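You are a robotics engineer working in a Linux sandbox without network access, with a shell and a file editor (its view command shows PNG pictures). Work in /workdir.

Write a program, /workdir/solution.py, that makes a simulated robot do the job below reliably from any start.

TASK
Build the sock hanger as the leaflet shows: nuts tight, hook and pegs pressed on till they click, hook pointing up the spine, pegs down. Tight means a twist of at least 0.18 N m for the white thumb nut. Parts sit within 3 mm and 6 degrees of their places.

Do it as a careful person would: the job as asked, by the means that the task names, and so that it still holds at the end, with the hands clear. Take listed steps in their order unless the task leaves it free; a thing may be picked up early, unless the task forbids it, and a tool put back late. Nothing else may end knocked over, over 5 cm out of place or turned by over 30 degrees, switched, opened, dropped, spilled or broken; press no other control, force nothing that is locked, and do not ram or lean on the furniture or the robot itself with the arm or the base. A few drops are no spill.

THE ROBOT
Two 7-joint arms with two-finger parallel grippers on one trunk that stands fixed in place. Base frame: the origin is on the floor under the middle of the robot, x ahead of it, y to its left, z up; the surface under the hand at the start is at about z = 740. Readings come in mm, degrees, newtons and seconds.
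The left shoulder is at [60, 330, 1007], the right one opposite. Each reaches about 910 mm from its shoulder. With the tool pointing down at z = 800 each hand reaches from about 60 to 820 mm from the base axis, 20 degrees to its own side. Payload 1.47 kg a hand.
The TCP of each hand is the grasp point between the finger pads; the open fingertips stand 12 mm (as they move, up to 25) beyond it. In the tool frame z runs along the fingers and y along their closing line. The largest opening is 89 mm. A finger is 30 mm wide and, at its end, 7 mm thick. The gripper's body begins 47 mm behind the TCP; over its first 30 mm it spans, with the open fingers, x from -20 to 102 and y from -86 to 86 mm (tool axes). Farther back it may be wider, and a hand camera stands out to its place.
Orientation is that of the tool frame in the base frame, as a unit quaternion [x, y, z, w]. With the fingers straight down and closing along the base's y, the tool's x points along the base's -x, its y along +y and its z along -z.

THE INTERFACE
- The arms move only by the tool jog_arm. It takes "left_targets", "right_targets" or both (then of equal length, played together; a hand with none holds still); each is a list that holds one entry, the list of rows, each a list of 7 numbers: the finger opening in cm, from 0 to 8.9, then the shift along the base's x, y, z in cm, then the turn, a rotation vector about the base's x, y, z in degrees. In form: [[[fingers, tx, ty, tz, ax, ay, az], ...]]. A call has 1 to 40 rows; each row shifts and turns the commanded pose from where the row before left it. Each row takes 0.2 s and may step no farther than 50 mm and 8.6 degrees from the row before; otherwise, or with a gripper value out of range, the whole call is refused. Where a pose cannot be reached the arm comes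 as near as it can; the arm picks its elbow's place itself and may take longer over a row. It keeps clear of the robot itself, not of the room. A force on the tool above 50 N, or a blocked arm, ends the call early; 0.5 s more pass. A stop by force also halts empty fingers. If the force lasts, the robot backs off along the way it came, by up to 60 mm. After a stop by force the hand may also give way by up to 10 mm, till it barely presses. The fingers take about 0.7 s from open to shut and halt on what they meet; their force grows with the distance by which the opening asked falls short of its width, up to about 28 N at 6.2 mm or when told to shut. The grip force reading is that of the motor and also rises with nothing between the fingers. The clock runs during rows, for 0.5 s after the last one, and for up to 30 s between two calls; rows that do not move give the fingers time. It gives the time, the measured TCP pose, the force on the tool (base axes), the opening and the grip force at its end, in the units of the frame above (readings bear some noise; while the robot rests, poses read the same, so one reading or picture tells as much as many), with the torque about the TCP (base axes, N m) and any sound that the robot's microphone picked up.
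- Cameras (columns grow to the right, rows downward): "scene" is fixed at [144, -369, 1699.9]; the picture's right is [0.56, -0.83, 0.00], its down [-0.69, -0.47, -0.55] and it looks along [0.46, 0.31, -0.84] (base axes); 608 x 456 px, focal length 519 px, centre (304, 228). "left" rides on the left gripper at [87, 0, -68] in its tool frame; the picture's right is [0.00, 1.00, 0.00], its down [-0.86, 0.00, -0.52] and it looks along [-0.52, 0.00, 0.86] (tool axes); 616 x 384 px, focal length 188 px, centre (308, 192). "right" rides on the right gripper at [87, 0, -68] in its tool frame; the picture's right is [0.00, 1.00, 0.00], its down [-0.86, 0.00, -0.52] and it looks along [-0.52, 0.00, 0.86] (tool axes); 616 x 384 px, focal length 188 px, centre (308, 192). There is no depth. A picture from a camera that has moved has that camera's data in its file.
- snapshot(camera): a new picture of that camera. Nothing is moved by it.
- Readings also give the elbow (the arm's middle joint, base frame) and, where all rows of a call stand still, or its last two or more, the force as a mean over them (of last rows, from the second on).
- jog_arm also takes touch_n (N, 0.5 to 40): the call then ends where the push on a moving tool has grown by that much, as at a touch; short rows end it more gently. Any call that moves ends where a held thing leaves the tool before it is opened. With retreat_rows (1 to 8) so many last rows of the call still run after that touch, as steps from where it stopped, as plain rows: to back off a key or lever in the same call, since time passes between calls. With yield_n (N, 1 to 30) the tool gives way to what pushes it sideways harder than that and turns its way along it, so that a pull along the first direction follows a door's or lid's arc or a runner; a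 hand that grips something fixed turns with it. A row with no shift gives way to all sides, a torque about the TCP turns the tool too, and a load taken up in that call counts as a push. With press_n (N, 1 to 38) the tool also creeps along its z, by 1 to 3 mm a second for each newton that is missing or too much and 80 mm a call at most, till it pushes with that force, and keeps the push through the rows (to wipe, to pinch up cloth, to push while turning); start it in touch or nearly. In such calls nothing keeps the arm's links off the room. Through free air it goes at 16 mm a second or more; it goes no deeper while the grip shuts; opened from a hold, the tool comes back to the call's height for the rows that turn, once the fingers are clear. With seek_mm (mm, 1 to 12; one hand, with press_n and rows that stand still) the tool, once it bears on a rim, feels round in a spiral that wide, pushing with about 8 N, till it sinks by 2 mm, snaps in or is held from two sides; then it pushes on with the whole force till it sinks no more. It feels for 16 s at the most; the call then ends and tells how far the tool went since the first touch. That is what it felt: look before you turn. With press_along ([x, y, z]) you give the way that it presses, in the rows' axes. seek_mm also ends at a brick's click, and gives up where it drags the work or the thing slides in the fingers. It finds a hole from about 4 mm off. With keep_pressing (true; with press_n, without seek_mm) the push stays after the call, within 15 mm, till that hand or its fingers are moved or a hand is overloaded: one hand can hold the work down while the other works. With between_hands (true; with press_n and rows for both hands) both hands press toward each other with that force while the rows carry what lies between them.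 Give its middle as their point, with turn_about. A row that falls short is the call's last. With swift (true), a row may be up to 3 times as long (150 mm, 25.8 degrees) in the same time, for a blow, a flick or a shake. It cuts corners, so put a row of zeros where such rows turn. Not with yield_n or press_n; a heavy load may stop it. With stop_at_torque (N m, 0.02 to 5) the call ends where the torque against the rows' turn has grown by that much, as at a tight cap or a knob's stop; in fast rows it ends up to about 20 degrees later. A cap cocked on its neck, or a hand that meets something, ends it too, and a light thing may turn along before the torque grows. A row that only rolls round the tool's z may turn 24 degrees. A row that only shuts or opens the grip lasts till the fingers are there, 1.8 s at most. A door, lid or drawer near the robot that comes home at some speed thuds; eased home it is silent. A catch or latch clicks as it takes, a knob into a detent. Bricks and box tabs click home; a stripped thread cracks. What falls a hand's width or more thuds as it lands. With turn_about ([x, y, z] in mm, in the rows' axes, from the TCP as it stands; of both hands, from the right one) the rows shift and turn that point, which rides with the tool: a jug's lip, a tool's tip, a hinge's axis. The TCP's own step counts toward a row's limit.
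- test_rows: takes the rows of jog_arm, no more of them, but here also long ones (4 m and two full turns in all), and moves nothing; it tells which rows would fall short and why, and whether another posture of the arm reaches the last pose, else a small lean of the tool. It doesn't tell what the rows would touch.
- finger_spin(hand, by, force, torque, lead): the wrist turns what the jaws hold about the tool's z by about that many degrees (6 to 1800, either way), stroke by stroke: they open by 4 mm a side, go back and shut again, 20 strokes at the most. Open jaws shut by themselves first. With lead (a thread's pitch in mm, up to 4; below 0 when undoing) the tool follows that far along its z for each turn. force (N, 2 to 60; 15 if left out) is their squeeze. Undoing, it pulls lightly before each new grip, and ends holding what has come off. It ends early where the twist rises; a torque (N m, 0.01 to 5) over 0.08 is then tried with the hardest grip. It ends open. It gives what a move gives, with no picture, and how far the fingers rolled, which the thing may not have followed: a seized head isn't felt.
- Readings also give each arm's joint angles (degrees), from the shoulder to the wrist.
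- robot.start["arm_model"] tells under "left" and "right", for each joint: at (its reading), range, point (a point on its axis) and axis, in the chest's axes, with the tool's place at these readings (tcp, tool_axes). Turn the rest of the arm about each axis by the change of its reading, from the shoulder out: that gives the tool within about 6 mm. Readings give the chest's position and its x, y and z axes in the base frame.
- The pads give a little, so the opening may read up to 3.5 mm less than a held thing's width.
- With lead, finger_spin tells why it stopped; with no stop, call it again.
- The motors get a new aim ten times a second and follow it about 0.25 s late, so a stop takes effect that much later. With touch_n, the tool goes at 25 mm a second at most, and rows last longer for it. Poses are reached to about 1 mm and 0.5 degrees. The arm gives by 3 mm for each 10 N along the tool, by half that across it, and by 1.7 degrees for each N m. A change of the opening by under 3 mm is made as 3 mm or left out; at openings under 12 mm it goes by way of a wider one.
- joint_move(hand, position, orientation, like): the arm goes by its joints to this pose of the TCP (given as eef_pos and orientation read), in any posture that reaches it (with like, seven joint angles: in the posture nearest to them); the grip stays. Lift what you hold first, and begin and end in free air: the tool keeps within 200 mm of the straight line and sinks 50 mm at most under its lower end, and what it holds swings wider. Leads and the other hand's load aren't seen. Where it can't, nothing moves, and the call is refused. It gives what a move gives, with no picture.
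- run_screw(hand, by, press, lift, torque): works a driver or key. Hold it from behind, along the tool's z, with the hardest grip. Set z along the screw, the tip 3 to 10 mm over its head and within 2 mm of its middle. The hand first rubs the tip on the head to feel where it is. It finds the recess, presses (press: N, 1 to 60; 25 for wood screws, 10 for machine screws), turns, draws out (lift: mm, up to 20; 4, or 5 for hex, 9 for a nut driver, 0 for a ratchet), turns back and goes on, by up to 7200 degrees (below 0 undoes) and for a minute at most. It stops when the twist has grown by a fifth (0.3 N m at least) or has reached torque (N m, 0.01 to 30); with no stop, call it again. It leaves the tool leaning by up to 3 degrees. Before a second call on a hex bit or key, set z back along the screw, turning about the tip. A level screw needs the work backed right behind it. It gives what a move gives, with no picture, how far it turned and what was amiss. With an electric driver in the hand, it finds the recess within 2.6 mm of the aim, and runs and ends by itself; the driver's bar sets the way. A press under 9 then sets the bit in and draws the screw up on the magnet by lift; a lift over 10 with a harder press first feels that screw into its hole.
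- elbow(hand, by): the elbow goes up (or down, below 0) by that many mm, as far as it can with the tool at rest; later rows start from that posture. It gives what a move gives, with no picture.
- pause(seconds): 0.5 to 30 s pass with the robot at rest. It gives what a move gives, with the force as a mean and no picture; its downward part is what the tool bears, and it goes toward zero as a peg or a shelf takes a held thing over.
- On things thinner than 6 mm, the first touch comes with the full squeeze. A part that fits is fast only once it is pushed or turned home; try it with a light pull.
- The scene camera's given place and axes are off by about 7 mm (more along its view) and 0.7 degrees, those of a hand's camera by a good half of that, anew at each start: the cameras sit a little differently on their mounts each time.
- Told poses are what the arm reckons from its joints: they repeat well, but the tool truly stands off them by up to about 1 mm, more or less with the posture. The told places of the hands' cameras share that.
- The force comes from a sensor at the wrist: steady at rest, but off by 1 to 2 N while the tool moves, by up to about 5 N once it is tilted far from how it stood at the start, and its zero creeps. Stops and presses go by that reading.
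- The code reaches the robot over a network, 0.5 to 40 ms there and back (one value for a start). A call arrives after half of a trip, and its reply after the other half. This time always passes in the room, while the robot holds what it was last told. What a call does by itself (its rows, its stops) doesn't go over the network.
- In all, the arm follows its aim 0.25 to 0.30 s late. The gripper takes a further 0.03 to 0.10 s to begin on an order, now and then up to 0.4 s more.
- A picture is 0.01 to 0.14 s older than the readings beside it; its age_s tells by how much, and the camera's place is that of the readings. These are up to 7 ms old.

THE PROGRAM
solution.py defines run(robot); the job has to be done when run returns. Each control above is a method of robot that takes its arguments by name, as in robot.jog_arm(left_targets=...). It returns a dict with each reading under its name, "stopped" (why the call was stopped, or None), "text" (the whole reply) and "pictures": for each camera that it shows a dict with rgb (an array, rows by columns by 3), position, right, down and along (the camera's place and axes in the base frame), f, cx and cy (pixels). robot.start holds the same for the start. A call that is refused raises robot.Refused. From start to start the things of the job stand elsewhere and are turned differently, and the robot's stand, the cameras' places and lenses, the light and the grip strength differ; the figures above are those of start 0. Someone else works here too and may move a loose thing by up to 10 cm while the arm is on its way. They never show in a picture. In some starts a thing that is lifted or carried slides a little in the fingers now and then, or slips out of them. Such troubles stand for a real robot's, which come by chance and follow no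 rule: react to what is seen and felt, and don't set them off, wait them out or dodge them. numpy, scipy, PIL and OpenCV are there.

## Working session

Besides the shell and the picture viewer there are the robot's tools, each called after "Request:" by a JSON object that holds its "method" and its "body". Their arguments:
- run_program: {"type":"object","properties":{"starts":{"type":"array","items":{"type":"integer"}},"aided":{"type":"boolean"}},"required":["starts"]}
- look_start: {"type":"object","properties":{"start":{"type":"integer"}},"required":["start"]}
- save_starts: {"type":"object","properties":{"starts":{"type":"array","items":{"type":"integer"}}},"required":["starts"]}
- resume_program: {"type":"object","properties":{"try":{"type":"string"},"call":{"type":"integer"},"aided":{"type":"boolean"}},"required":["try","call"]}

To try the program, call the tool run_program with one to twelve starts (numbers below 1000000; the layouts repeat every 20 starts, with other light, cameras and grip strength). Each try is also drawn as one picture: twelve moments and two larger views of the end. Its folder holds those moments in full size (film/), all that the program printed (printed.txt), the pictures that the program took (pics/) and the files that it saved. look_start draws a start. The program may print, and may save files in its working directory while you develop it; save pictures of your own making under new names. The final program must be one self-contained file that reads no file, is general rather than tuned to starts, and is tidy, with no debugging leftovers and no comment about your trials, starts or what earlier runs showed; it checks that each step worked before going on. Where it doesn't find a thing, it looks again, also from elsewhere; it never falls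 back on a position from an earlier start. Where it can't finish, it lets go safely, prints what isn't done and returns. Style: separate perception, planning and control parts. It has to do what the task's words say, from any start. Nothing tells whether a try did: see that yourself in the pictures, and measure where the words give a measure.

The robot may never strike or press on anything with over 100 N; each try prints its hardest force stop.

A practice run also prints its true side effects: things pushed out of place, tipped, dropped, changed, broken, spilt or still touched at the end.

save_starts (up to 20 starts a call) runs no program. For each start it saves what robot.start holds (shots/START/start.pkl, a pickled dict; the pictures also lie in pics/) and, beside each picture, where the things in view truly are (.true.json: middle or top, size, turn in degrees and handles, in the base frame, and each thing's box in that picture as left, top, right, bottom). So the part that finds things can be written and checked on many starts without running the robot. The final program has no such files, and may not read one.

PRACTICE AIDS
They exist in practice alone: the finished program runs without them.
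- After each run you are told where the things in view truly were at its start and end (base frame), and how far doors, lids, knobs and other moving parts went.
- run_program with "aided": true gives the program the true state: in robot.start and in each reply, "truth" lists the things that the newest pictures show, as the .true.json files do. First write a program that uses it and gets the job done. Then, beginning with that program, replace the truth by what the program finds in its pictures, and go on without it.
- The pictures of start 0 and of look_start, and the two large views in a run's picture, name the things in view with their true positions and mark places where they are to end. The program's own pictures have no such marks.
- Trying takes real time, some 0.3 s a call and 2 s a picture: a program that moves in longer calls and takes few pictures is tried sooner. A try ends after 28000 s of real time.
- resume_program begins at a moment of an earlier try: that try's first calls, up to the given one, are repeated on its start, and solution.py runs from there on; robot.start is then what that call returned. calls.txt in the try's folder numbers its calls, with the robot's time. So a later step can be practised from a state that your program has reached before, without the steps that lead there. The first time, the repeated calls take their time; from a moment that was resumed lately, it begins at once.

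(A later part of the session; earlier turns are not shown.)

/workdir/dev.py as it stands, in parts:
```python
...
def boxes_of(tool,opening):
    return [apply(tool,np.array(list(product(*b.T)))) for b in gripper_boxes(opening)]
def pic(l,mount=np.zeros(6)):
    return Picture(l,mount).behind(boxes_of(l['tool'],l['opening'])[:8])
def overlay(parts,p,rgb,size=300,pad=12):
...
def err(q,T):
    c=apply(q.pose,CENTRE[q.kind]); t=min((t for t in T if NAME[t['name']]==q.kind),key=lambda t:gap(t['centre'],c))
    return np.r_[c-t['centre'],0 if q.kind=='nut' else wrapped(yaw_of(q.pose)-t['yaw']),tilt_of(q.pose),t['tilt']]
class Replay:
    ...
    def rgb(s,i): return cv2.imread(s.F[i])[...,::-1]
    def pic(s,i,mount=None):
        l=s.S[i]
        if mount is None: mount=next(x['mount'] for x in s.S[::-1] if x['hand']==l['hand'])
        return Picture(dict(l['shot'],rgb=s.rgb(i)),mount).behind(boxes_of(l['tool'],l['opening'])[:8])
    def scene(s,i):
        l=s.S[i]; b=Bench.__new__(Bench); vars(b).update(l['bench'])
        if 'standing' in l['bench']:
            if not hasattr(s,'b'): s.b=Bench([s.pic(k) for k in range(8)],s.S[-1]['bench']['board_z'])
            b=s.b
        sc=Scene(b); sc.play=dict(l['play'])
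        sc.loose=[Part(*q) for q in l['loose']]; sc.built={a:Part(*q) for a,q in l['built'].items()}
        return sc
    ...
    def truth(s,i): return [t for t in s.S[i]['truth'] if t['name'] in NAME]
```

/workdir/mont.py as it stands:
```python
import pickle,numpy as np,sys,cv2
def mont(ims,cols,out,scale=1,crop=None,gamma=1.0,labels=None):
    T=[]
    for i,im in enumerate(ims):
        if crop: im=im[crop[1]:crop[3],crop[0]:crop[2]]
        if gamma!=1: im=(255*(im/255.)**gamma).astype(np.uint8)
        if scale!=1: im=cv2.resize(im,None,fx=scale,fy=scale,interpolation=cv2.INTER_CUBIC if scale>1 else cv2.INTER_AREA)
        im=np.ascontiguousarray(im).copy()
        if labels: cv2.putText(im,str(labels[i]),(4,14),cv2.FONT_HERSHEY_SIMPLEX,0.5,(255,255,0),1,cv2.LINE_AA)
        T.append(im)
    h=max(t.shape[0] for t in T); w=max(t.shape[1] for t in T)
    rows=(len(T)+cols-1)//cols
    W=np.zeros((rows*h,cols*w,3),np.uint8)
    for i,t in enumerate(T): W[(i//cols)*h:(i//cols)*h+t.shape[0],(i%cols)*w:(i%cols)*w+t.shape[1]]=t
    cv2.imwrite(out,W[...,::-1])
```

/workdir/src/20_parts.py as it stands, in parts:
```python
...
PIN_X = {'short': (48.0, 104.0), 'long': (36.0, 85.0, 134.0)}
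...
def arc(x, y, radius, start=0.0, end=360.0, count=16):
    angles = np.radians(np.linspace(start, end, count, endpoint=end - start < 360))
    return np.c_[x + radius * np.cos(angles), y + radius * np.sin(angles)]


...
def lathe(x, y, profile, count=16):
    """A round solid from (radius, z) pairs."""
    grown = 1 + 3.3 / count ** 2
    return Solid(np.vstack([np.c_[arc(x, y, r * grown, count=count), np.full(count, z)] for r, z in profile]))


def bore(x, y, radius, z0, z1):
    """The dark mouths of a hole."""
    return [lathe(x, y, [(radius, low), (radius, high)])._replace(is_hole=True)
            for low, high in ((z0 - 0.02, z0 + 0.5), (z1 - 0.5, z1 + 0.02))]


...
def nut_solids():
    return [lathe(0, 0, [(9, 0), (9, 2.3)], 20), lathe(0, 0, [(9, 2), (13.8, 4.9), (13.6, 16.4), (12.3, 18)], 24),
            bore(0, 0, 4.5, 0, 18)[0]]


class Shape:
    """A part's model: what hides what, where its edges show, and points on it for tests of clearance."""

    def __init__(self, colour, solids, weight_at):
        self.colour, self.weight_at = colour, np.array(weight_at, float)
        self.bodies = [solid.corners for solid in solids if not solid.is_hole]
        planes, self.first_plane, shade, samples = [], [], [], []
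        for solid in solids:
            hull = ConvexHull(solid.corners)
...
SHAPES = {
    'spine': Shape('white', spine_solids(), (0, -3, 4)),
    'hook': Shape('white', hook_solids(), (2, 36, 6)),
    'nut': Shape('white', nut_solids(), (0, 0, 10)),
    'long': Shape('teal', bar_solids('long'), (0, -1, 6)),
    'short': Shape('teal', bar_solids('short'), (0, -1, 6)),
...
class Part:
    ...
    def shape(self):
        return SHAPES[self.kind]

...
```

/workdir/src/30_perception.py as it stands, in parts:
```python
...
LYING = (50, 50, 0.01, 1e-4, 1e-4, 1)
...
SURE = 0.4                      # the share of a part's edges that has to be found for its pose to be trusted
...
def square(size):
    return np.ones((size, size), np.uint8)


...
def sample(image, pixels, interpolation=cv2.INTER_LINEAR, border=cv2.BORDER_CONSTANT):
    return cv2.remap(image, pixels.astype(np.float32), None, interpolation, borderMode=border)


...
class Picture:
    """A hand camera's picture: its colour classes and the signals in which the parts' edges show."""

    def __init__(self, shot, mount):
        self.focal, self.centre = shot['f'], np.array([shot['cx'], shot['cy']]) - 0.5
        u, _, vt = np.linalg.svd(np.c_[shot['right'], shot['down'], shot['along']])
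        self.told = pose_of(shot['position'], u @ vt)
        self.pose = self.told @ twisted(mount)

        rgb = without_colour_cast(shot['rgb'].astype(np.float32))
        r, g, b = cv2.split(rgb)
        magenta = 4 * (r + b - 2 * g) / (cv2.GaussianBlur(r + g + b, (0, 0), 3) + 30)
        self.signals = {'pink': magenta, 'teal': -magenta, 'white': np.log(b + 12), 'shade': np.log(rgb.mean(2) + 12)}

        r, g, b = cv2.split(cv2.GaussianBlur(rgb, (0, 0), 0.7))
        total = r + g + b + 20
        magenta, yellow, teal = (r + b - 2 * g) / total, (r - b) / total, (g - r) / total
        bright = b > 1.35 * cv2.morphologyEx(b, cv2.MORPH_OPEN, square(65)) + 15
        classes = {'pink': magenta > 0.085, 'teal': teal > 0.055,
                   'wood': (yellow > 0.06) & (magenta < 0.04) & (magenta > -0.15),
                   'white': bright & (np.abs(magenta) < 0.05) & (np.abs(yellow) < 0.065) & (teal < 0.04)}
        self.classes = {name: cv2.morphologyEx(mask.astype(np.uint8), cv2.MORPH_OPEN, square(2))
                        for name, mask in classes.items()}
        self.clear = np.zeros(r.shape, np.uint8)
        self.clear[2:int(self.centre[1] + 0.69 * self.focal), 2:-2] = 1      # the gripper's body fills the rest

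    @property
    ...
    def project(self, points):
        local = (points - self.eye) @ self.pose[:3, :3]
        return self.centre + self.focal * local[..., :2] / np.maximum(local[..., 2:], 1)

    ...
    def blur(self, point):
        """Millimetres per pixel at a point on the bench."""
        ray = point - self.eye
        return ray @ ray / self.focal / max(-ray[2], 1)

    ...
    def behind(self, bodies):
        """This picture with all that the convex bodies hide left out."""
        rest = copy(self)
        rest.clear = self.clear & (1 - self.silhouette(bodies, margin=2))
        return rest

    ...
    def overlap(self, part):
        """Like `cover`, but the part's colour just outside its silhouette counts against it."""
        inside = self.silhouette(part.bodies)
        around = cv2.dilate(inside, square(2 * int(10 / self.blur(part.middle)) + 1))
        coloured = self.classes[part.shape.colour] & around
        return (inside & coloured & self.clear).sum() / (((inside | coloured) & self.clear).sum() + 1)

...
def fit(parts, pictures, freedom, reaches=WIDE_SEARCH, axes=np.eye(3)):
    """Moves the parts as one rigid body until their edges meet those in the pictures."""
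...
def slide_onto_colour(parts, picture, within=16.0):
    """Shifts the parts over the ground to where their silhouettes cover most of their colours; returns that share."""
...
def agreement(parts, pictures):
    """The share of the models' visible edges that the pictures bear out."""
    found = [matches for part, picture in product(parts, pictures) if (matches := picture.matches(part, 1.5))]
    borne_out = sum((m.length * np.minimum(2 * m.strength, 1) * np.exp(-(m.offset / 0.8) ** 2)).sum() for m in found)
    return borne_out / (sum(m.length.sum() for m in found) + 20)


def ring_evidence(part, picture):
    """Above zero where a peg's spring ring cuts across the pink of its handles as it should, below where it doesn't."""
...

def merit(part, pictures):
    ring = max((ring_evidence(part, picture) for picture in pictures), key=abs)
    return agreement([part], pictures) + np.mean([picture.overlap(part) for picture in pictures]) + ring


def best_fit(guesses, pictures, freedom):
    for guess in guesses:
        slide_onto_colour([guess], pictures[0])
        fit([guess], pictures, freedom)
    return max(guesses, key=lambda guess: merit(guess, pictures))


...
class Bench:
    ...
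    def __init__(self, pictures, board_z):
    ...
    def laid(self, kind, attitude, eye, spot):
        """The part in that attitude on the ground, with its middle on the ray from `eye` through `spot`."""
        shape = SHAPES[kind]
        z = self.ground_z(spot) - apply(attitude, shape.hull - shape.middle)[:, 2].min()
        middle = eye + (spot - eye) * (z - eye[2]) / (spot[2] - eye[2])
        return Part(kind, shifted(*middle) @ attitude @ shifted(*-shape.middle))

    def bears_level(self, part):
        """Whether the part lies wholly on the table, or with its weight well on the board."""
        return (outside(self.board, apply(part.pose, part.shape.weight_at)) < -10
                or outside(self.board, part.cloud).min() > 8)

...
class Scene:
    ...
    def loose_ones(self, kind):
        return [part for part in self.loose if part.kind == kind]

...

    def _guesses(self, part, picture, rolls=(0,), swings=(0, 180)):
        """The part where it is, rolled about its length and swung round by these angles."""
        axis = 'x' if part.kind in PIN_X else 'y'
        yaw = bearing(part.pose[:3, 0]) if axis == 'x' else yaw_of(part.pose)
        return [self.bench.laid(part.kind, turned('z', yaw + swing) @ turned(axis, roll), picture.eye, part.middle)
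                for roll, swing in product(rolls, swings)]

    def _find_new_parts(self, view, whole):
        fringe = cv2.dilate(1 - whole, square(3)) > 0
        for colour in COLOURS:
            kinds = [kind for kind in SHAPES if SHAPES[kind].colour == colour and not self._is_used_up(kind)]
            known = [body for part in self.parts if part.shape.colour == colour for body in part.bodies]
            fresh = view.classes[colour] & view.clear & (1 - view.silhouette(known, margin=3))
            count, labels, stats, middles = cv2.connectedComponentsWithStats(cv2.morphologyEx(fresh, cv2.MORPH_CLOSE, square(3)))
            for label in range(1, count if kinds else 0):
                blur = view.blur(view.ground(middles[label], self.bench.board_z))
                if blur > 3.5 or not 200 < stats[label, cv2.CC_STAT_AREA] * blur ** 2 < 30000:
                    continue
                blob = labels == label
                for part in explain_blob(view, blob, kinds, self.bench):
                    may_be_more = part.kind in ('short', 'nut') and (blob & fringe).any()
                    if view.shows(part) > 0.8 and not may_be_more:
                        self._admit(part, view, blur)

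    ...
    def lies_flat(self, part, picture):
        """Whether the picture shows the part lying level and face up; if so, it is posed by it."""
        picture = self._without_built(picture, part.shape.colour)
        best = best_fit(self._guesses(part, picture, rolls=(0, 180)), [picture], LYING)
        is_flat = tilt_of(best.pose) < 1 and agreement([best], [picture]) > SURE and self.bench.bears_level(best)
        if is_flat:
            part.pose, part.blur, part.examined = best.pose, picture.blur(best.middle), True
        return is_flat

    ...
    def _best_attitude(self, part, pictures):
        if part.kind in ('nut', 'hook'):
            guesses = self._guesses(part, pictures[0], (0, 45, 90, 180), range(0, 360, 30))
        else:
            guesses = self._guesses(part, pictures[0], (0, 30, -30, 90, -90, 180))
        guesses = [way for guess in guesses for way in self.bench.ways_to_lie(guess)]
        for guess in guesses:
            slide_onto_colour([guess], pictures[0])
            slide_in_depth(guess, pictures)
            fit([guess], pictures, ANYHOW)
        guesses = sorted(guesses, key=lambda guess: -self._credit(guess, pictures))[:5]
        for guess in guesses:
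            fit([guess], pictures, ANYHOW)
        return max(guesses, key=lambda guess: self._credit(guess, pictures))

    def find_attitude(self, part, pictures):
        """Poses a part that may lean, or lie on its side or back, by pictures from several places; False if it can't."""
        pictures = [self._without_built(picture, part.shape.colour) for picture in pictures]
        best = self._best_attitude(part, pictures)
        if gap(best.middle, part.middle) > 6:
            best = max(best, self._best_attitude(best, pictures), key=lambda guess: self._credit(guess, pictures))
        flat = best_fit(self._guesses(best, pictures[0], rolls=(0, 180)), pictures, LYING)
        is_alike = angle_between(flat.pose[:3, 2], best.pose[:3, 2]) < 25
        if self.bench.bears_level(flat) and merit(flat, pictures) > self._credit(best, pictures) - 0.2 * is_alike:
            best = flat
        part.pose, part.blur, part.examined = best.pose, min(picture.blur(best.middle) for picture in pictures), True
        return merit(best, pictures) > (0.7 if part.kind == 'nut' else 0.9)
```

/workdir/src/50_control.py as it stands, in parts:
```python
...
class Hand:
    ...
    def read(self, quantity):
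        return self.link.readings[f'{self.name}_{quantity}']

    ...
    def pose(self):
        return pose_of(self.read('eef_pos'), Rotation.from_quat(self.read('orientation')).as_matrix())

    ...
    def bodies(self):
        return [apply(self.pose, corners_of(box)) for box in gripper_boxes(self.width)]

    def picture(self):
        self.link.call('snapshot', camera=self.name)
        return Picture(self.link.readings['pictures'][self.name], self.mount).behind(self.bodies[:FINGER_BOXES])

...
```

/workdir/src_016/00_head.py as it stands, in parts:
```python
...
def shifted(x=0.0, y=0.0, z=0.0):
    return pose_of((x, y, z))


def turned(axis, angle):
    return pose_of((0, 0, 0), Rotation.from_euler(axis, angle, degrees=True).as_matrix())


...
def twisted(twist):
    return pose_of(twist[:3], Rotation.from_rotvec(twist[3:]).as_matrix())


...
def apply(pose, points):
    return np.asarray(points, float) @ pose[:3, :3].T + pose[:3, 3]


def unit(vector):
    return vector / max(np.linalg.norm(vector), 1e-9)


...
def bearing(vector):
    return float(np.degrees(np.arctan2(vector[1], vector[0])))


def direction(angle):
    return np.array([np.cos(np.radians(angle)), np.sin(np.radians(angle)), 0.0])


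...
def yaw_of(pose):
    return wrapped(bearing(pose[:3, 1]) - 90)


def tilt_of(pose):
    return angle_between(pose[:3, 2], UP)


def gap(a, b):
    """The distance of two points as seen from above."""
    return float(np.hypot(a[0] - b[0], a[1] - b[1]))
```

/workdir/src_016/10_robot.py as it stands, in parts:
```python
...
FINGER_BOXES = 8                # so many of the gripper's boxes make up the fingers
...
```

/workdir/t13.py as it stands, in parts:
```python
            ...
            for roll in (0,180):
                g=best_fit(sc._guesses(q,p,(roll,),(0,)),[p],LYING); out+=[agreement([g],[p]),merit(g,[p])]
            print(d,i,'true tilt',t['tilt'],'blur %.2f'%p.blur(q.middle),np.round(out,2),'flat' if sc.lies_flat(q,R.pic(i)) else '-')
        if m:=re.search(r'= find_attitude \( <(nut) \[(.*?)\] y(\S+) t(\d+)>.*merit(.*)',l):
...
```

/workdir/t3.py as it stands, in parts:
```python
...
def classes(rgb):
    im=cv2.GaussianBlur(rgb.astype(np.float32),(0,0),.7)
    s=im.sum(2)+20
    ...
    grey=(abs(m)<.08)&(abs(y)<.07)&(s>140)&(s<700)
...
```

View /workdir/v/a.png

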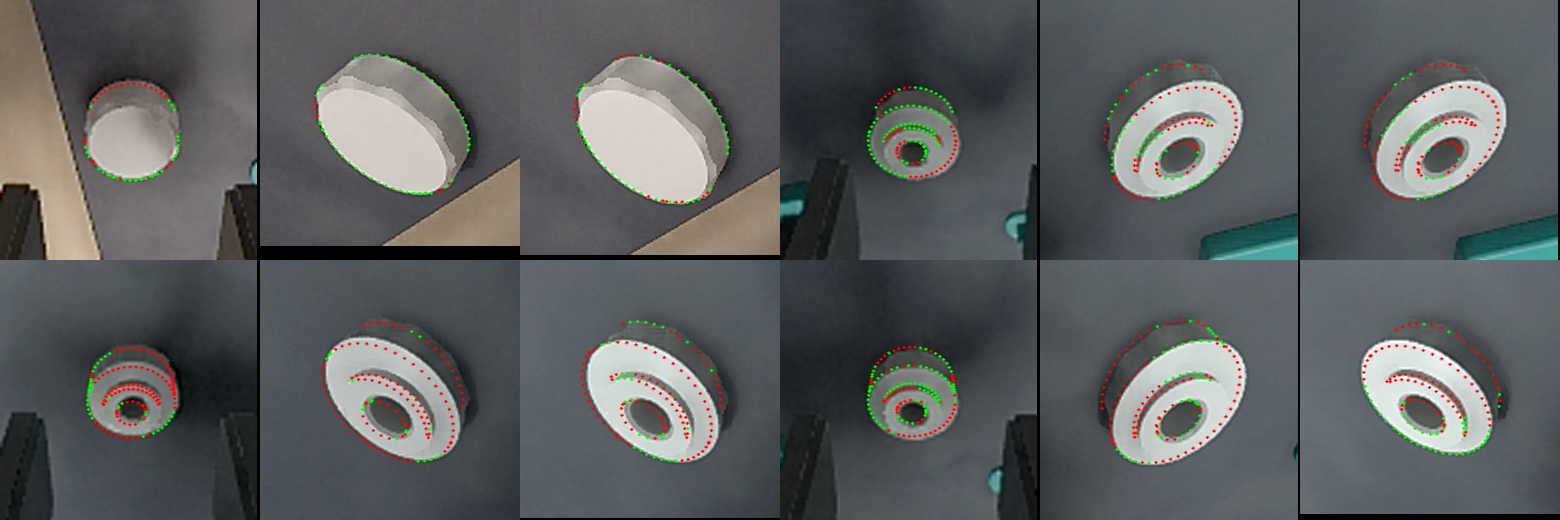

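```bash
cd /workdir && cat > t9.py <<'EOF'
from dev import *
R=Replay('016_start10'); Q=Replay('016_start15')
def mk(d):
    rb,z1,r1,z2,r2,rt,rh=d
    return Shape('white',[lathe(0,0,[(rb,0),(rb,z1+.3)],20),lathe(0,0,[(r1,z1),(r2,z2),(rt,18)],24),bore(0,0,rh,0,18)[0]],(0,0,10))
d=np.array([8.5,3,13.7,16.4,13.6,12.3,4.2]); SHAPES['nut']=mk(d)
G=[]
for Rr,ids in ((R,(36,37,38)),(R,(39,40,41)),(R,(48,49,50)),(R,(68,69,70)),(R,(101,102)),(R,(135,136,137)),(Q,(42,43,44)),(Q,(51,52,53)),(Q,(58,59,60))):
    P=[Rr.pic(i) for i in ids]
    t=min((t for t in Rr.truth(ids[0]) if 'nut' in t['name'] and t['centre'][2]<768),key=lambda t:gap(t['centre'],P[0].eye))
    gs=[Part('nut',shifted(*t['centre'])@turned('z',y)@turned('y',t['tilt'])@shifted(z=-9)) for y in (range(0,360,15) if t['tilt']==90 else [0])]
    for g in gs: fit([g],P,(3,3,.5,.02,.02,.3))
    g=max(gs,key=lambda g:agreement([g],P)); G.append((g,P,Rr,ids,t))
def score(d):
    SHAPES['nut']=mk(d); s=0
    for g,P,*_ in G:
        g=copy(g); fit([g],P,(1,1,.3,.01,.01,.1),(2,1.5))
        s+=agreement([g],P)
    return s/len(G)
best=score(d); print(best)
for step in (.6,.6,.3,.3,.15):
    for k in range(7):
        for sg in (1,-1):
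            e=d.copy(); e[k]+=sg*step
            if (v:=score(e))>best: best,d=v,e; break
    print(best,d)
SHAPES['nut']=mk(d); ims=[]
for g,P,Rr,ids,t in G:
    fit([g],P,(1,1,.4,.01,.01,.1),(2,1.5)); print(ids,err(g,[t]),agreement([g],P))
    ims+=[overlay([g],p,Rr.rgb(i),size=200) for p,i in zip(P[:2],ids)]
mont(ims,6,'v/a.png')
EOF
python3 t9.py
```

```text
0.519119542876104
0.54362232663952 [ 8.5  3.6 13.7 15.8 13.6 12.3  4.2]
0.54362232663952 [ 8.5  3.6 13.7 15.8 13.6 12.3  4.2]
0.5598683498653227 [ 8.5  3.6 14.  15.8 13.6 12.   4.2]
0.5902781604490959 [ 8.5  3.9 14.  15.5 13.6 12.   4.2]
0.5992387146128423 [ 8.5   4.05 14.   15.5  13.75 12.    4.2 ]
(36, 37, 38) [ 0.07  0.81 -0.1   0.    0.16  0.  ] 0.7274074771688774
(39, 40, 41) [-0.2   0.6  -0.03  0.    0.1   0.  ] 0.712672222789834
(48, 49, 50) [ -0.27   0.68  -1.75   0.   179.78 180.  ] 0.6195254399878071
(68, 69, 70) [ -0.42   0.72  -1.6    0.   179.7  180.  ] 0.5922073928815014
(101, 102) [-0.05  1.04 -0.15  0.   90.01 90.  ] 0.5605098197013212
(135, 136, 137) [ 0.28  0.24 -0.03  0.   89.99 90.  ] 0.3330737466166125
(42, 43, 44) [ -0.41  -1.44  -1.03   0.   179.97 180.  ] 0.5649982709512961
(51, 52, 53) [  0.89  -0.8   -0.46   0.   179.86 180.  ] 0.6786349264241955
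(58, 59, 60) [ -0.02  -1.99  -0.14   0.   179.68 180.  ] 0.6131788374605296
```

```bash
cd /workdir && python3 - <<'EOF'
def sub(s,a,b):
    assert s.count(a)==1,(s.count(a),a)
    return s.replace(a,b)
def between(s,a,b,new):
    i=s.index(a); j=s.index(b,i) if b else len(s)
    return s[:i]+new+s[j:]
p='src/20_parts.py'; s=open(p).read()
s=between(s,"    return [lathe(0, 0, [(9, 0)","class Shape","""    return [lathe(0, 0, [(8.5, 0), (8.5, 4.3)], 20), lathe(0, 0, [(13.9, 4), (13.7, 15.6), (12.1, 18)], 24),
            bore(0, 0, 4.2, 0, 18)[0]]


""")
open(p,'w').write(s)
p='src/30_perception.py'; s=open(p).read()
s=between(s,"def merit(part","def best_fit",'''def hole_evidence(part, picture):
    """Above zero where the end of a nut that faces the camera is open or closed as it should be, else below."""
    facing = unit(picture.eye - part.middle) @ part.pose[:3, 2]
    if part.kind != 'nut' or picture.blur(part.middle) > 1.5 or abs(facing) < 0.5:
        return 0.0
    rings = np.insert([arc(0, 0, radius, count=12) for radius in (2, 7)], 2, 18.0 * (facing > 0), axis=2)
    middle, rim = sample(picture.signals['shade'], picture.project(apply(part.pose, rings)))
    return float(np.clip(np.median(rim) - np.percentile(middle, 25) - 0.3, -0.15, 0.15) * -np.sign(facing))


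def merit(part, pictures):
    marks = max((ring_evidence(part, picture) + hole_evidence(part, picture) for picture in pictures), key=abs)
    return agreement([part], pictures) + np.mean([picture.overlap(part) for picture in pictures]) + marks


''')
open(p,'w').write(s)
EOF
(python3 t13.py 016_start10 016_start2 016_start6 016_start11 > v/o1.txt 2>&1 &  python3 t13.py 016_start15 016_start13 016_start19 016_start14 016_start17 016_start9 015_start0 015_start3 > v/o2.txt 2>&1; wait); cat v/o1.txt v/o2.txt | sed 's/016_start//; s/true tilt//; s/blur//'
```

```text
10 31  0  0.97 [0.74 1.8  0.4  1.15] -
      3 views [31, 32, 33] True 1.70 [ 0.1  0.9 -0.1  0.   1.5  0. ] [1.68 0.82] 
10 34  0  0.97 [0.68 1.54 0.36 0.92] -
10 36  0  0.97 [0.59 1.5  0.37 0.99] flat
      3 views [36, 37, 38] True 1.63 [ 0.1  0.8 -0.3  0.   0.   0. ] [1.63 0.76] 
10 39  0  1.05 [0.26 0.94 0.2  0.57] -
      3 views [39, 40, 41] True 1.12 [-0.3 -5.8  5.1  0.  82.3  0. ] [0.77 0.39] XXX
10 42  0  1.04 [0.73 1.77 0.39 1.12] flat
10 43  0  0.89 [0.7  1.74 0.35 1.09] flat
10 48  180  0.96 [0.62 1.2  0.65 1.54] -
      3 views [48, 49, 50] True 1.18 [ -0.3   0.4  -0.3   0.  180.  180. ] [0.86 1.18] 
10 53  180  0.95 [0.63 1.23 0.68 1.58] -
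      3 views [53, 54, 55] True 1.32 [  0.6   0.7  -0.3   0.  180.  180. ] [0.9  1.35] 
10 58  180  0.95 [0.63 1.21 0.68 1.57] -
      3 views [58, 59, 60] True 1.24 [ -0.3   0.7  -0.3   0.  180.  180. ] [0.86 1.22] 
10 63  180  0.95 [0.61 1.2  0.71 1.59] -
      3 views [63, 64, 65] True 1.20 [ -0.5   0.4  -0.3   0.  180.  180. ] [0.78 1.18] 
10 68  180  0.95 [0.6  1.19 0.71 1.61] -
      3 views [68, 69, 70] True 1.23 [ -0.2   0.4  -0.3   0.  180.  180. ] [0.89 1.2 ] 
10 73  180  0.88 [0.63 1.23 0.69 1.58] -
      3 views [73, 74, 75] True 1.20 [ -0.3   0.5  -0.3   0.  180.  180. ] [0.8  1.21] 
10 78  180  0.88 [0.62 1.21 0.71 1.61] -
      3 views [78, 79, 80] True 1.23 [  0.2   0.3  -0.3   0.  180.  180. ] [0.82 1.19] 
10 83  180  0.95 [0.6  1.19 0.68 1.57] -
      3 views [83, 84, 85] True 1.22 [ -0.3   0.4  -0.3   0.  180.  180. ] [0.77 1.21] 
10 88  180  0.95 [0.62 1.21 0.7  1.59] -
      3 views [88, 89, 90] True 1.23 [ -0.4   0.6  -0.3   0.  180.  180. ] [0.8  1.22] 
10 93  180  0.95 [0.6  1.22 0.68 1.61] -
      3 views [93, 94, 95] True 1.25 [ -1.4   0.7  -0.3   0.  180.  180. ] [0.77 1.17] 
10 96  180  1.05 [0.58 0.92 0.75 1.37] -
10 100  90  1.15 [0.11 0.71 0.06 0.38] -
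10 105  90  1.15 [0.09 0.77 0.13 0.52] -
10 110  90  1.13 [0.15 0.94 0.09 0.55] -
10 116  90  1.15 [0.15 0.81 0.12 0.49] -
10 121  90  1.15 [0.11 0.69 0.1  0.38] -
10 130  90  1.15 [0.09 0.72 0.05 0.37] -
10 135  90  0.99 [0.47 1.36 0.24 0.86] flat
      3 views [135, 136, 137] True 1.45 [ 0.1  0.9 -0.6  0.  89.  90. ] [1.06 0.64] 
10 138  90  0.97 [0.4  1.29 0.26 0.86] -
10 139  0  0.96 [0.74 1.59 0.37 0.92] flat
      3 views [139, 140, 141] True 1.61 [-0.4  0.4 -0.3  0.   0.   0. ] [1.61 0.73] 
10 143  0  0.98 [0.75 1.64 0.36 0.95] flat
2 35  16  1.04 [0.68 1.7  0.32 1.05] -
      3 views [35, 36, 37] True 1.70 [ 0.1 -0.5  0.3  0.  17.3 16. ] [1.35 0.75] 
2 38  16  1.02 [0.59 1.64 0.3  1.06] -
2 39  0  1.04 [0.65 1.68 0.28 0.99] flat
2 45  0  1.02 [0.66 1.68 0.31 1.01] flat
6 23  0  0.97 [0.74 1.63 0.37 0.97] flat
6 24  0  1.00 [0.66 1.47 0.38 0.91] flat
6 33  0  1.00 [0.71 1.46 0.35 0.81] flat
6 38  0  1.00 [0.66 1.66 0.33 1.05] flat
11 26  0  0.99 [0.68 1.46 0.33 0.81] flat
11 31  49  1.02 [0.4  1.34 0.19 0.82] -
      3 views [31, 32, 33] True 1.49 [-0.7 -1.7 -1.6  0.  48.5 49. ] [0.97 0.57] 
11 34  49  0.99 [0.35 1.02 0.19 0.71] -
11 35  0  0.96 [0.67 1.65 0.34 1.03] flat
15 29  0  1.04 [0.7  1.74 0.37 1.13] -
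      3 views [29, 30, 31] True 1.62 [-0.2 -1.2  0.6  0.   1.4  0. ] [1.62 0.83] 
15 32  0  1.05 [0.7  1.74 0.39 1.15] -
15 33  0  1.04 [0.72 1.7  0.38 1.05] flat
15 35  0  1.04 [0.74 1.45 0.4  0.82] flat
15 42  180  1.02 [0.51 1.02 0.54 1.35] -
      3 views [42, 43, 44] True 1.14 [ -1.8  -1.8   0.6   0.  180.  180. ] [0.66 1.13] 
15 45  180  1.02 [0.46 1.08 0.68 1.58] -
15 47  180  0.99 [0.67 1.4  0.61 1.6 ] -
      3 views [47, 48, 49] True 1.22 [ -1.   -0.9   0.6   0.  180.  180. ] [0.81 1.18] 
15 50  180  0.99 [0.67 1.41 0.62 1.63] -
15 51  180  1.17 [0.31 0.98 0.2  0.59] -
      3 views [51, 52, 53] True 1.19 [  1.1  -2.2   3.6   0.   37.8 180. ] [0.85 0.49] XXX
15 54  180  1.11 [0.31 0.96 0.2  0.56] -
15 55  180  1.09 [0.67 1.27 0.73 1.62] -
      3 views [55, 56, 57] True 1.40 [ -0.1  -3.1   0.6   0.  180.  180. ] [0.82 1.41] 
15 58  180  1.15 [0.31 1.04 0.15 0.59] -
      3 views [58, 59, 60] True 1.02 [ -1.4   2.9   0.6   0.    0.  180. ] [1.02 0.61] XXX
15 61  180  1.06 [0.31 0.74 0.15 0.91] -
15 62  180  1.18 [0.29 0.96 0.19 0.56] -
      3 views [62, 63, 64] True 0.98 [  0.9  -0.    6.3   0.   93.4 180. ] [0.92 0.52] XXX
15 65  180  1.10 [0.32 0.73 0.2  0.62] -
15 66  180  0.95 [0.34 0.96 0.67 1.56] -
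15 68  180  1.03 [0.66 1.24 0.71 1.58] -
13 25  0  1.07 [0.53 1.54 0.27 1.  ] flat
13 26  0  1.06 [0.51 1.54 0.3  1.05] flat
13 30  0  1.08 [0.64 1.28 0.25 0.61] flat
13 35  0  1.08 [0.59 1.62 0.34 1.07] flat
19 33  0  0.97 [0.56 1.59 0.3  1.02] flat
19 38  14  0.99 [0.63 1.64 0.28 0.99] -
      3 views [38, 39, 40] True 1.53 [-1.   1.6 -0.6  0.  16.  14. ] [1.27 0.68] 
19 41  14  0.99 [0.66 1.69 0.33 1.07] -
19 42  0  0.97 [0.68 1.54 0.36 0.91] flat
14 31  0  1.06 [0.66 1.7  0.34 1.08] flat
14 36  0  1.06 [0.36 1.38 0.21 0.93] -
      3 views [36, 37, 38] True 1.67 [ 0.5 -0.6 -1.   0.   0.6  0. ] [1.62 0.92] 
14 39  0  1.05 [0.7  1.74 0.39 1.12] -
14 40  0  1.05 [0.62 1.41 0.28 0.77] flat
17 27  0  0.94 [0.67 1.41 0.31 0.74] flat
17 32  0  0.93 [0.56 1.61 0.31 1.05] flat
9 34  0  0.97 [0.69 1.73 0.33 1.07] flat
9 39  0  0.96 [0.68 1.68 0.35 1.05] flat
015_start0 33  0  1.03 [0.7  1.4  0.3  0.72] flat
015_start0 41  0  1.03 [0.63 1.66 0.33 1.07] flat
015_start3 34  0  0.96 [0.7  1.53 0.35 0.86] flat
015_start3 44  0  0.96 [0.66 1.41 0.42 0.88] flat
015_start3 47  0  1.04 [0.42 1.49 0.24 1.  ] flat
015_start3 50  0  1.04 [0.46 1.47 0.29 1.01] flat
```

```bash
cd /workdir && python3 - <<'EOF'
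def sub(s,a,b):
    assert s.count(a)==1,(s.count(a),a)
    return s.replace(a,b)
def between(s,a,b,new):
    i=s.index(a); j=s.index(b,i) if b else len(s)
    return s[:i]+new+s[j:]
p='src/30_perception.py'; s=open(p).read()
s=between(s,"    def _guesses(","    def _find_new_parts",'''    def _guesses(self, part, picture, rolls=(0,), step=180):
        """The part where it is, rolled about its length and swung round in steps; a nut also a little aside."""
        axis = 'x' if part.kind in PIN_X else 'y'
        yaw = bearing(part.pose[:3, 0]) if axis == 'x' else yaw_of(part.pose)
        step, aside = (min(step, 90), 6) if part.kind == 'nut' else (step, 0)
        return [self.bench.laid(part.kind, turned('z', yaw + swing) @ turned(axis, roll), picture.eye,
                                part.middle + aside * direction(swing))
                for roll, swing in product(rolls, range(0, 360, step))]

''')
s=sub(s,"(0, 45, 90, 180), range(0, 360, 30))","(0, 45, 90, 180), step=30)")
s=sub(s,"""        is_flat = tilt_of(best.pose) < 1 and agreement([best], [picture]) > SURE and self.bench.bears_level(best)
""","""        is_flat = (max(tilt_of(best.pose), tilt_of(part.pose)) < 30 and self.bench.bears_level(best)
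                   and agreement([best], [picture]) > SURE + 0.1 * (part.kind == 'nut'))
""")
s=sub(s,"> (0.7 if part.kind == 'nut' else 0.9)","> 0.9")
open(p,'w').write(s)
s=open('t13.py').read().replace("(roll,),(0,))","(roll,))"); open('t13.py','w').write(s)
EOF
(python3 t13.py 016_start10 016_start11 > v/o1.txt 2>&1 &  python3 t13.py 016_start15 016_start13  016_start14 015_start3 > v/o2.txt 2>&1; wait); cat v/o1.txt v/o2.txt | sed 's/016_start//; s/true tilt//; s/blur//' | grep -v "^10 [5-9].  180\|\[[5-9]., [5-9]., [5-9].\] True 1... \[ *-*0"
```

```text
10 31  0  0.97 [0.74 1.8  0.41 1.15] -
      3 views [31, 32, 33] True 1.71 [ 0.1  0.9 -0.1  0.   1.5  0. ] [1.68 0.82] 
10 34  0  0.97 [0.71 1.57 0.35 0.92] -
10 36  0  0.97 [0.59 1.5  0.37 0.99] flat
      3 views [36, 37, 38] True 1.66 [ 0.1  0.8 -0.3  0.   0.   0. ] [1.65 0.81] 
10 39  0  1.05 [0.25 0.93 0.15 0.52] -
      3 views [39, 40, 41] True 1.67 [-0.1  0.7 -0.3  0.   0.   0. ] [1.67 0.6 ] 
10 42  0  1.04 [0.73 1.76 0.41 1.14] -
10 43  0  0.89 [0.71 1.75 0.35 1.1 ] flat
10 48  180  0.96 [0.63 1.21 0.65 1.54] -
      3 views [48, 49, 50] True 1.19 [ -0.1   0.5  -0.3   0.  180.  180. ] [0.9  1.19] 
      3 views [93, 94, 95] True 1.30 [ -1.7   0.8  -0.3   0.  180.  180. ] [0.86 1.32] 
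10 100  90  1.15 [0.13 0.79 0.08 0.39] -
10 105  90  1.15 [0.15 0.82 0.16 0.54] -
10 110  90  1.13 [0.15 0.94 0.09 0.55] -
10 116  90  1.15 [0.19 0.85 0.15 0.51] -
10 121  90  1.15 [0.11 0.74 0.12 0.44] -
10 130  90  1.15 [0.13 0.77 0.08 0.42] -
10 135  90  0.99 [0.47 1.36 0.24 0.86] -
      3 views [135, 136, 137] True 1.46 [ 0.1  0.9 -0.6  0.  88.9 90. ] [1.08 0.65] 
10 138  90  0.97 [0.41 1.3  0.24 0.86] -
10 139  0  0.96 [0.75 1.6  0.38 0.93] flat
      3 views [139, 140, 141] True 1.61 [-0.4  0.4 -0.3  0.   0.   0. ] [1.61 0.67] 
10 143  0  0.98 [0.75 1.65 0.38 0.98] flat
11 26  0  0.99 [0.68 1.46 0.33 0.81] flat
11 31  49  1.02 [0.4  1.34 0.23 0.89] -
      3 views [31, 32, 33] True 1.50 [-0.6 -1.8 -1.6  0.  48.2 49. ] [0.95 0.58] 
11 34  49  0.99 [0.36 1.09 0.21 0.84] -
11 35  0  0.96 [0.67 1.66 0.34 1.03] flat
15 29  0  1.04 [0.7  1.74 0.38 1.13] -
      3 views [29, 30, 31] True 1.62 [-0.2 -1.2  0.6  0.   1.4  0. ] [1.62 0.84] 
15 32  0  1.05 [0.7  1.74 0.38 1.15] -
15 33  0  1.04 [0.72 1.7  0.38 1.05] flat
15 35  0  1.04 [0.74 1.45 0.41 0.82] flat
15 42  180  1.02 [0.51 1.03 0.54 1.35] -
      3 views [42, 43, 44] True 1.12 [ -0.   -1.8   0.6   0.  180.  180. ] [0.8  1.14] 
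15 45  180  1.02 [0.46 1.09 0.68 1.58] -
15 47  180  0.99 [0.67 1.4  0.61 1.61] -
      3 views [47, 48, 49] True 1.22 [ -1.   -0.9   0.6   0.  180.  180. ] [0.83 1.22] 
15 50  180  0.99 [0.68 1.41 0.62 1.63] -
15 51  180  1.17 [0.3  0.99 0.2  0.59] -
      3 views [51, 52, 53] True 1.20 [  1.3  -2.    4.1   0.   38.6 180. ] [0.85 0.51] XXX
15 54  180  1.11 [0.31 0.98 0.23 0.59] -
15 55  180  1.09 [0.68 1.27 0.73 1.62] -
15 58  180  1.15 [0.33 1.06 0.17 0.61] -
      3 views [58, 59, 60] True 1.04 [ -1.7   2.7   0.6   0.    0.  180. ] [1.05 0.62] XXX
15 61  180  1.06 [0.31 0.74 0.2  0.95] -
15 62  180  1.18 [0.31 0.99 0.21 0.57] -
      3 views [62, 63, 64] True 0.92 [ -0.5  -5.4   0.6   0.    0.  180. ] [0.62 0.49] XXX
15 65  180  1.10 [0.14 0.75 0.2  0.62] -
15 66  180  0.95 [0.71 1.29 0.73 1.59] -
15 68  180  1.03 [0.66 1.24 0.71 1.59] -
13 25  0  1.07 [0.54 1.54 0.26 1.01] flat
13 26  0  1.06 [0.51 1.53 0.27 1.07] flat
13 30  0  1.08 [0.64 1.29 0.26 0.61] flat
13 35  0  1.08 [0.59 1.62 0.32 1.07] flat
14 31  0  1.06 [0.66 1.7  0.34 1.08] flat
14 36  0  1.06 [0.66 1.68 0.36 1.1 ] -
      3 views [36, 37, 38] True 1.67 [ 0.5 -0.6 -1.   0.   0.6  0. ] [1.62 0.92] 
14 39  0  1.05 [0.7  1.74 0.38 1.12] -
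14 40  0  1.05 [0.62 1.41 0.28 0.78] flat
015_start3 34  0  0.96 [0.7  1.53 0.36 0.87] flat
015_start3 44  0  0.96 [0.67 1.42 0.42 0.88] flat
015_start3 47  0  1.04 [0.43 1.49 0.25 1.01] -
015_start3 50  0  1.04 [0.45 1.48 0.28 1.01] -
```

```bash
cd /workdir && cat > t14.py <<'EOF'
from dev import *
ims=[]
for d,i in (('016_start10',39),('016_start15',51),('016_start15',58),('016_start15',62)):
    R=Replay(d); sc=R.scene(i)
    p=R.pic(i); t=min((t for t in R.truth(i) if 'nut' in t['name'] and t['centre'][2]<768),key=lambda t:gap(t['centre'],p.eye))
    q=min(sc.loose_ones('nut'),key=lambda q:gap(q.middle,t['centre']))
    u,v=p.project(np.array(t['centre'])).astype(int); sl=np.s_[max(v-50,0):v+50,u-50:u+50]
    im=R.rgb(i).copy(); im2=im.copy(); im2[p.classes['white']>0]=(255,255,0); im2[p.clear==0]//=3
    ims+=[cv2.resize(x[sl],None,fx=3,fy=3,interpolation=0) for x in (im,im2)]
    for g in sc._guesses(q,p,(t['tilt'],)):
        a=g.middle-t['centre']; slide_onto_colour([g],p); b=g.middle-t['centre']; fit([g],[p],LYING); print(d,i,a,b,g.middle-t['centre'],round(agreement([g],[p]),2))
mont(ims,4,'v/a.png')
EOF
python3 t14.py
```

```text
016_start10 39 [ 5.99  0.39 -0.25] [ 1.69 -6.01 -0.25] [ 1.21 -7.18 -0.25] 0.17
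016_start10 39 [-0.01  6.39 -0.25] [ 1.05 -2.62 -0.25] [ 0.07  0.33 -0.25] 0.71
016_start10 39 [-6.01  0.39 -0.25] [ 0.42 -6.73 -0.25] [ 0.77 -7.46 -0.25] 0.18
016_start10 39 [-0.01 -5.61 -0.25] [-0.01 -5.61 -0.25] [ 0.5  -6.64 -0.25] 0.17
016_start15 51 [16.64  8.19  0.65] [ 0.15 -7.72  0.65] [-0.12 -7.67  0.65] 0.2
016_start15 51 [10.64 14.19  0.65] [ 1.99 -3.26  0.65] [0.93 0.05 0.65] 0.75
016_start15 51 [4.64 8.19 0.65] [-0.32 -8.79  0.65] [ 0.07 -7.93  0.65] 0.2
016_start15 51 [10.64  2.19  0.65] [ 0.87 -9.1   0.65] [ 0.22 -8.03  0.65] 0.2
016_start15 58 [ 5.75 -2.56  0.65] [-2.36  5.39  0.65] [-2.07  5.22  0.65] 0.17
016_start15 58 [-0.21  3.4   0.65] [-1.76  5.3   0.65] [-1.65  5.22  0.65] 0.17
016_start15 58 [-6.17 -2.56  0.65] [-2.68  4.42  0.65] [-3.39  4.17  0.65] 0.22
016_start15 58 [-0.21 -8.51  0.65] [-2.47  4.57  0.65] [-2.84  4.19  0.65] 0.18
016_start15 62 [12.11 12.15  0.65] [ 2.02 -5.54  0.65] [ 2.75 -6.57  0.65] 0.18
016_start15 62 [ 6.11 18.15  0.65] [ 2.05 -0.55  0.65] [ 0.51 -0.2   0.65] 0.77
016_start15 62 [ 0.11 12.15  0.65] [ 0.44 -7.43  0.65] [-0.01 -8.    0.65] 0.2
016_start15 62 [6.11 6.15 0.65] [ 0.63 -7.53  0.65] [ 0.03 -8.06  0.65] 0.2
```

View /workdir/v/a.png

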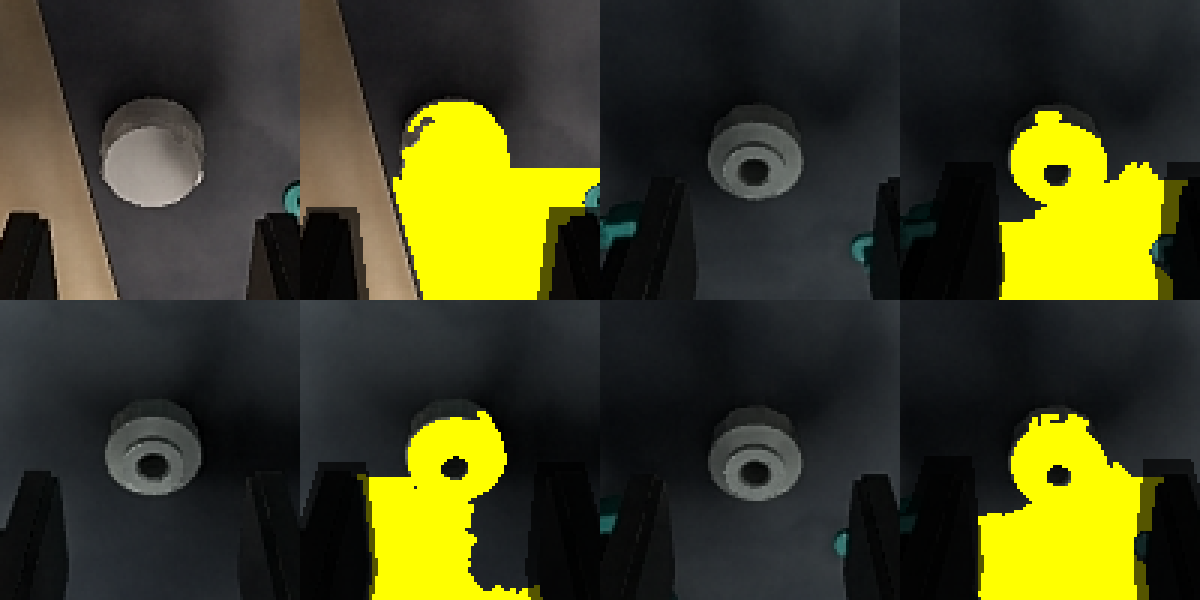

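```bash
cd /workdir && python3 - <<'EOF'
def sub(s,a,b):
    assert s.count(a)==1,(s.count(a),a)
    return s.replace(a,b)
p='src/30_perception.py'; s=open(p).read()
s=sub(s,"    def __init__(self, shot, mount):","    def __init__(self, shot, mount, fingers):")
s=sub(s,"""        self.clear = np.zeros(r.shape, np.uint8)
        self.clear[2:int(self.centre[1] + 0.69 * self.focal), 2:-2] = 1      # the gripper's body fills the rest
""","")
s=sub(s,"""        self.pose = self.told @ twisted(mount)

""","""        self.pose = self.told @ twisted(mount)
        self.clear = np.zeros(shot['rgb'].shape[:2], np.uint8)
        self.clear[2:int(self.centre[1] + 0.69 * self.focal), 2:-2] = 1      # the gripper's body fills the rest
        self.clear = self.behind(fingers).clear

""")
s=sub(s,"""        bright = b > 1.35 * cv2.morphologyEx(b, cv2.MORPH_OPEN, square(65)) + 15
""","""        ground = np.where(cv2.erode(self.clear, square(7)), b, np.median(b[self.clear > 0]))
        bright = b > 1.35 * cv2.morphologyEx(ground, cv2.MORPH_OPEN, square(65)) + 15
""")
open(p,'w').write(s)
p='src/50_control.py'; s=open(p).read()
s=sub(s,"self.mount).behind(self.bodies[:FINGER_BOXES])","self.mount, self.bodies[:FINGER_BOXES])")
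open(p,'w').write(s)
s=open('dev.py').read()
s=s.replace("Picture(l,mount).behind(boxes_of(l['tool'],l['opening'])[:8])","Picture(l,mount,boxes_of(l['tool'],l['opening'])[:8])").replace("mount).behind(boxes_of(l['tool'],l['opening'])[:8])","mount,boxes_of(l['tool'],l['opening'])[:8])")
open('dev.py','w').write(s)
EOF
cat > t15.py <<'EOF'
from dev import *
ims=[]
for d,ids in (('016_start10',(2,39,100,135,148)),('016_start15',(6,51,58,14)),('016_start6',(43,44,45)),('016_start13',(10,27,41))):
    R=Replay(d)
    for i in ids:
        p=R.pic(i); im2=(255*(R.rgb(i)/255)**.7).astype(np.uint8); m=p.classes['white']>0; im2[m]=im2[m]//2+np.array([127,127,0],np.uint8); im2[p.clear==0]//=2
        ims.append(cv2.resize(im2[:330],None,fx=.8,fy=.8,interpolation=cv2.INTER_AREA))
mont(ims,3,'v/a.png')
EOF
python3 t15.py; python3 t13.py 016_start15 | grep -A1 " 5[1-9] \| 6[0-9] "
```

```text
016_start15 51 true tilt 180 blur 1.17 [0.65 1.16 0.76 1.58] -
      3 views [51, 52, 53] True 1.44 [  1.6  -0.5   0.6   0.  180.  180. ] [0.89 1.44] 
016_start15 54 true tilt 180 blur 1.11 [0.63 1.1  0.74 1.51] -
016_start15 55 true tilt 180 blur 1.09 [0.68 1.31 0.73 1.66] -
      3 views [55, 56, 57] True 1.41 [ -0.1  -3.1   0.6   0.  180.  180. ] [0.82 1.41] 
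016_start15 58 true tilt 180 blur 1.15 [0.66 1.19 0.78 1.6 ] -
      3 views [58, 59, 60] True 1.46 [  0.1  -2.5   0.6   0.  180.  180. ] [0.93 1.45] 
016_start15 61 true tilt 180 blur 1.06 [0.49 0.99 0.64 1.45] -
016_start15 62 true tilt 180 blur 1.18 [0.65 1.2  0.77 1.62] -
      3 views [62, 63, 64] True 1.28 [  0.6  -0.3   0.6   0.  180.  180. ] [0.86 1.27] 
016_start15 65 true tilt 180 blur 1.10 [0.65 1.18 0.76 1.58] -
016_start15 66 true tilt 180 blur 0.95 [0.71 1.29 0.73 1.59] -
016_start15 68 true tilt 180 blur 1.03 [0.66 1.25 0.71 1.6 ] -
```

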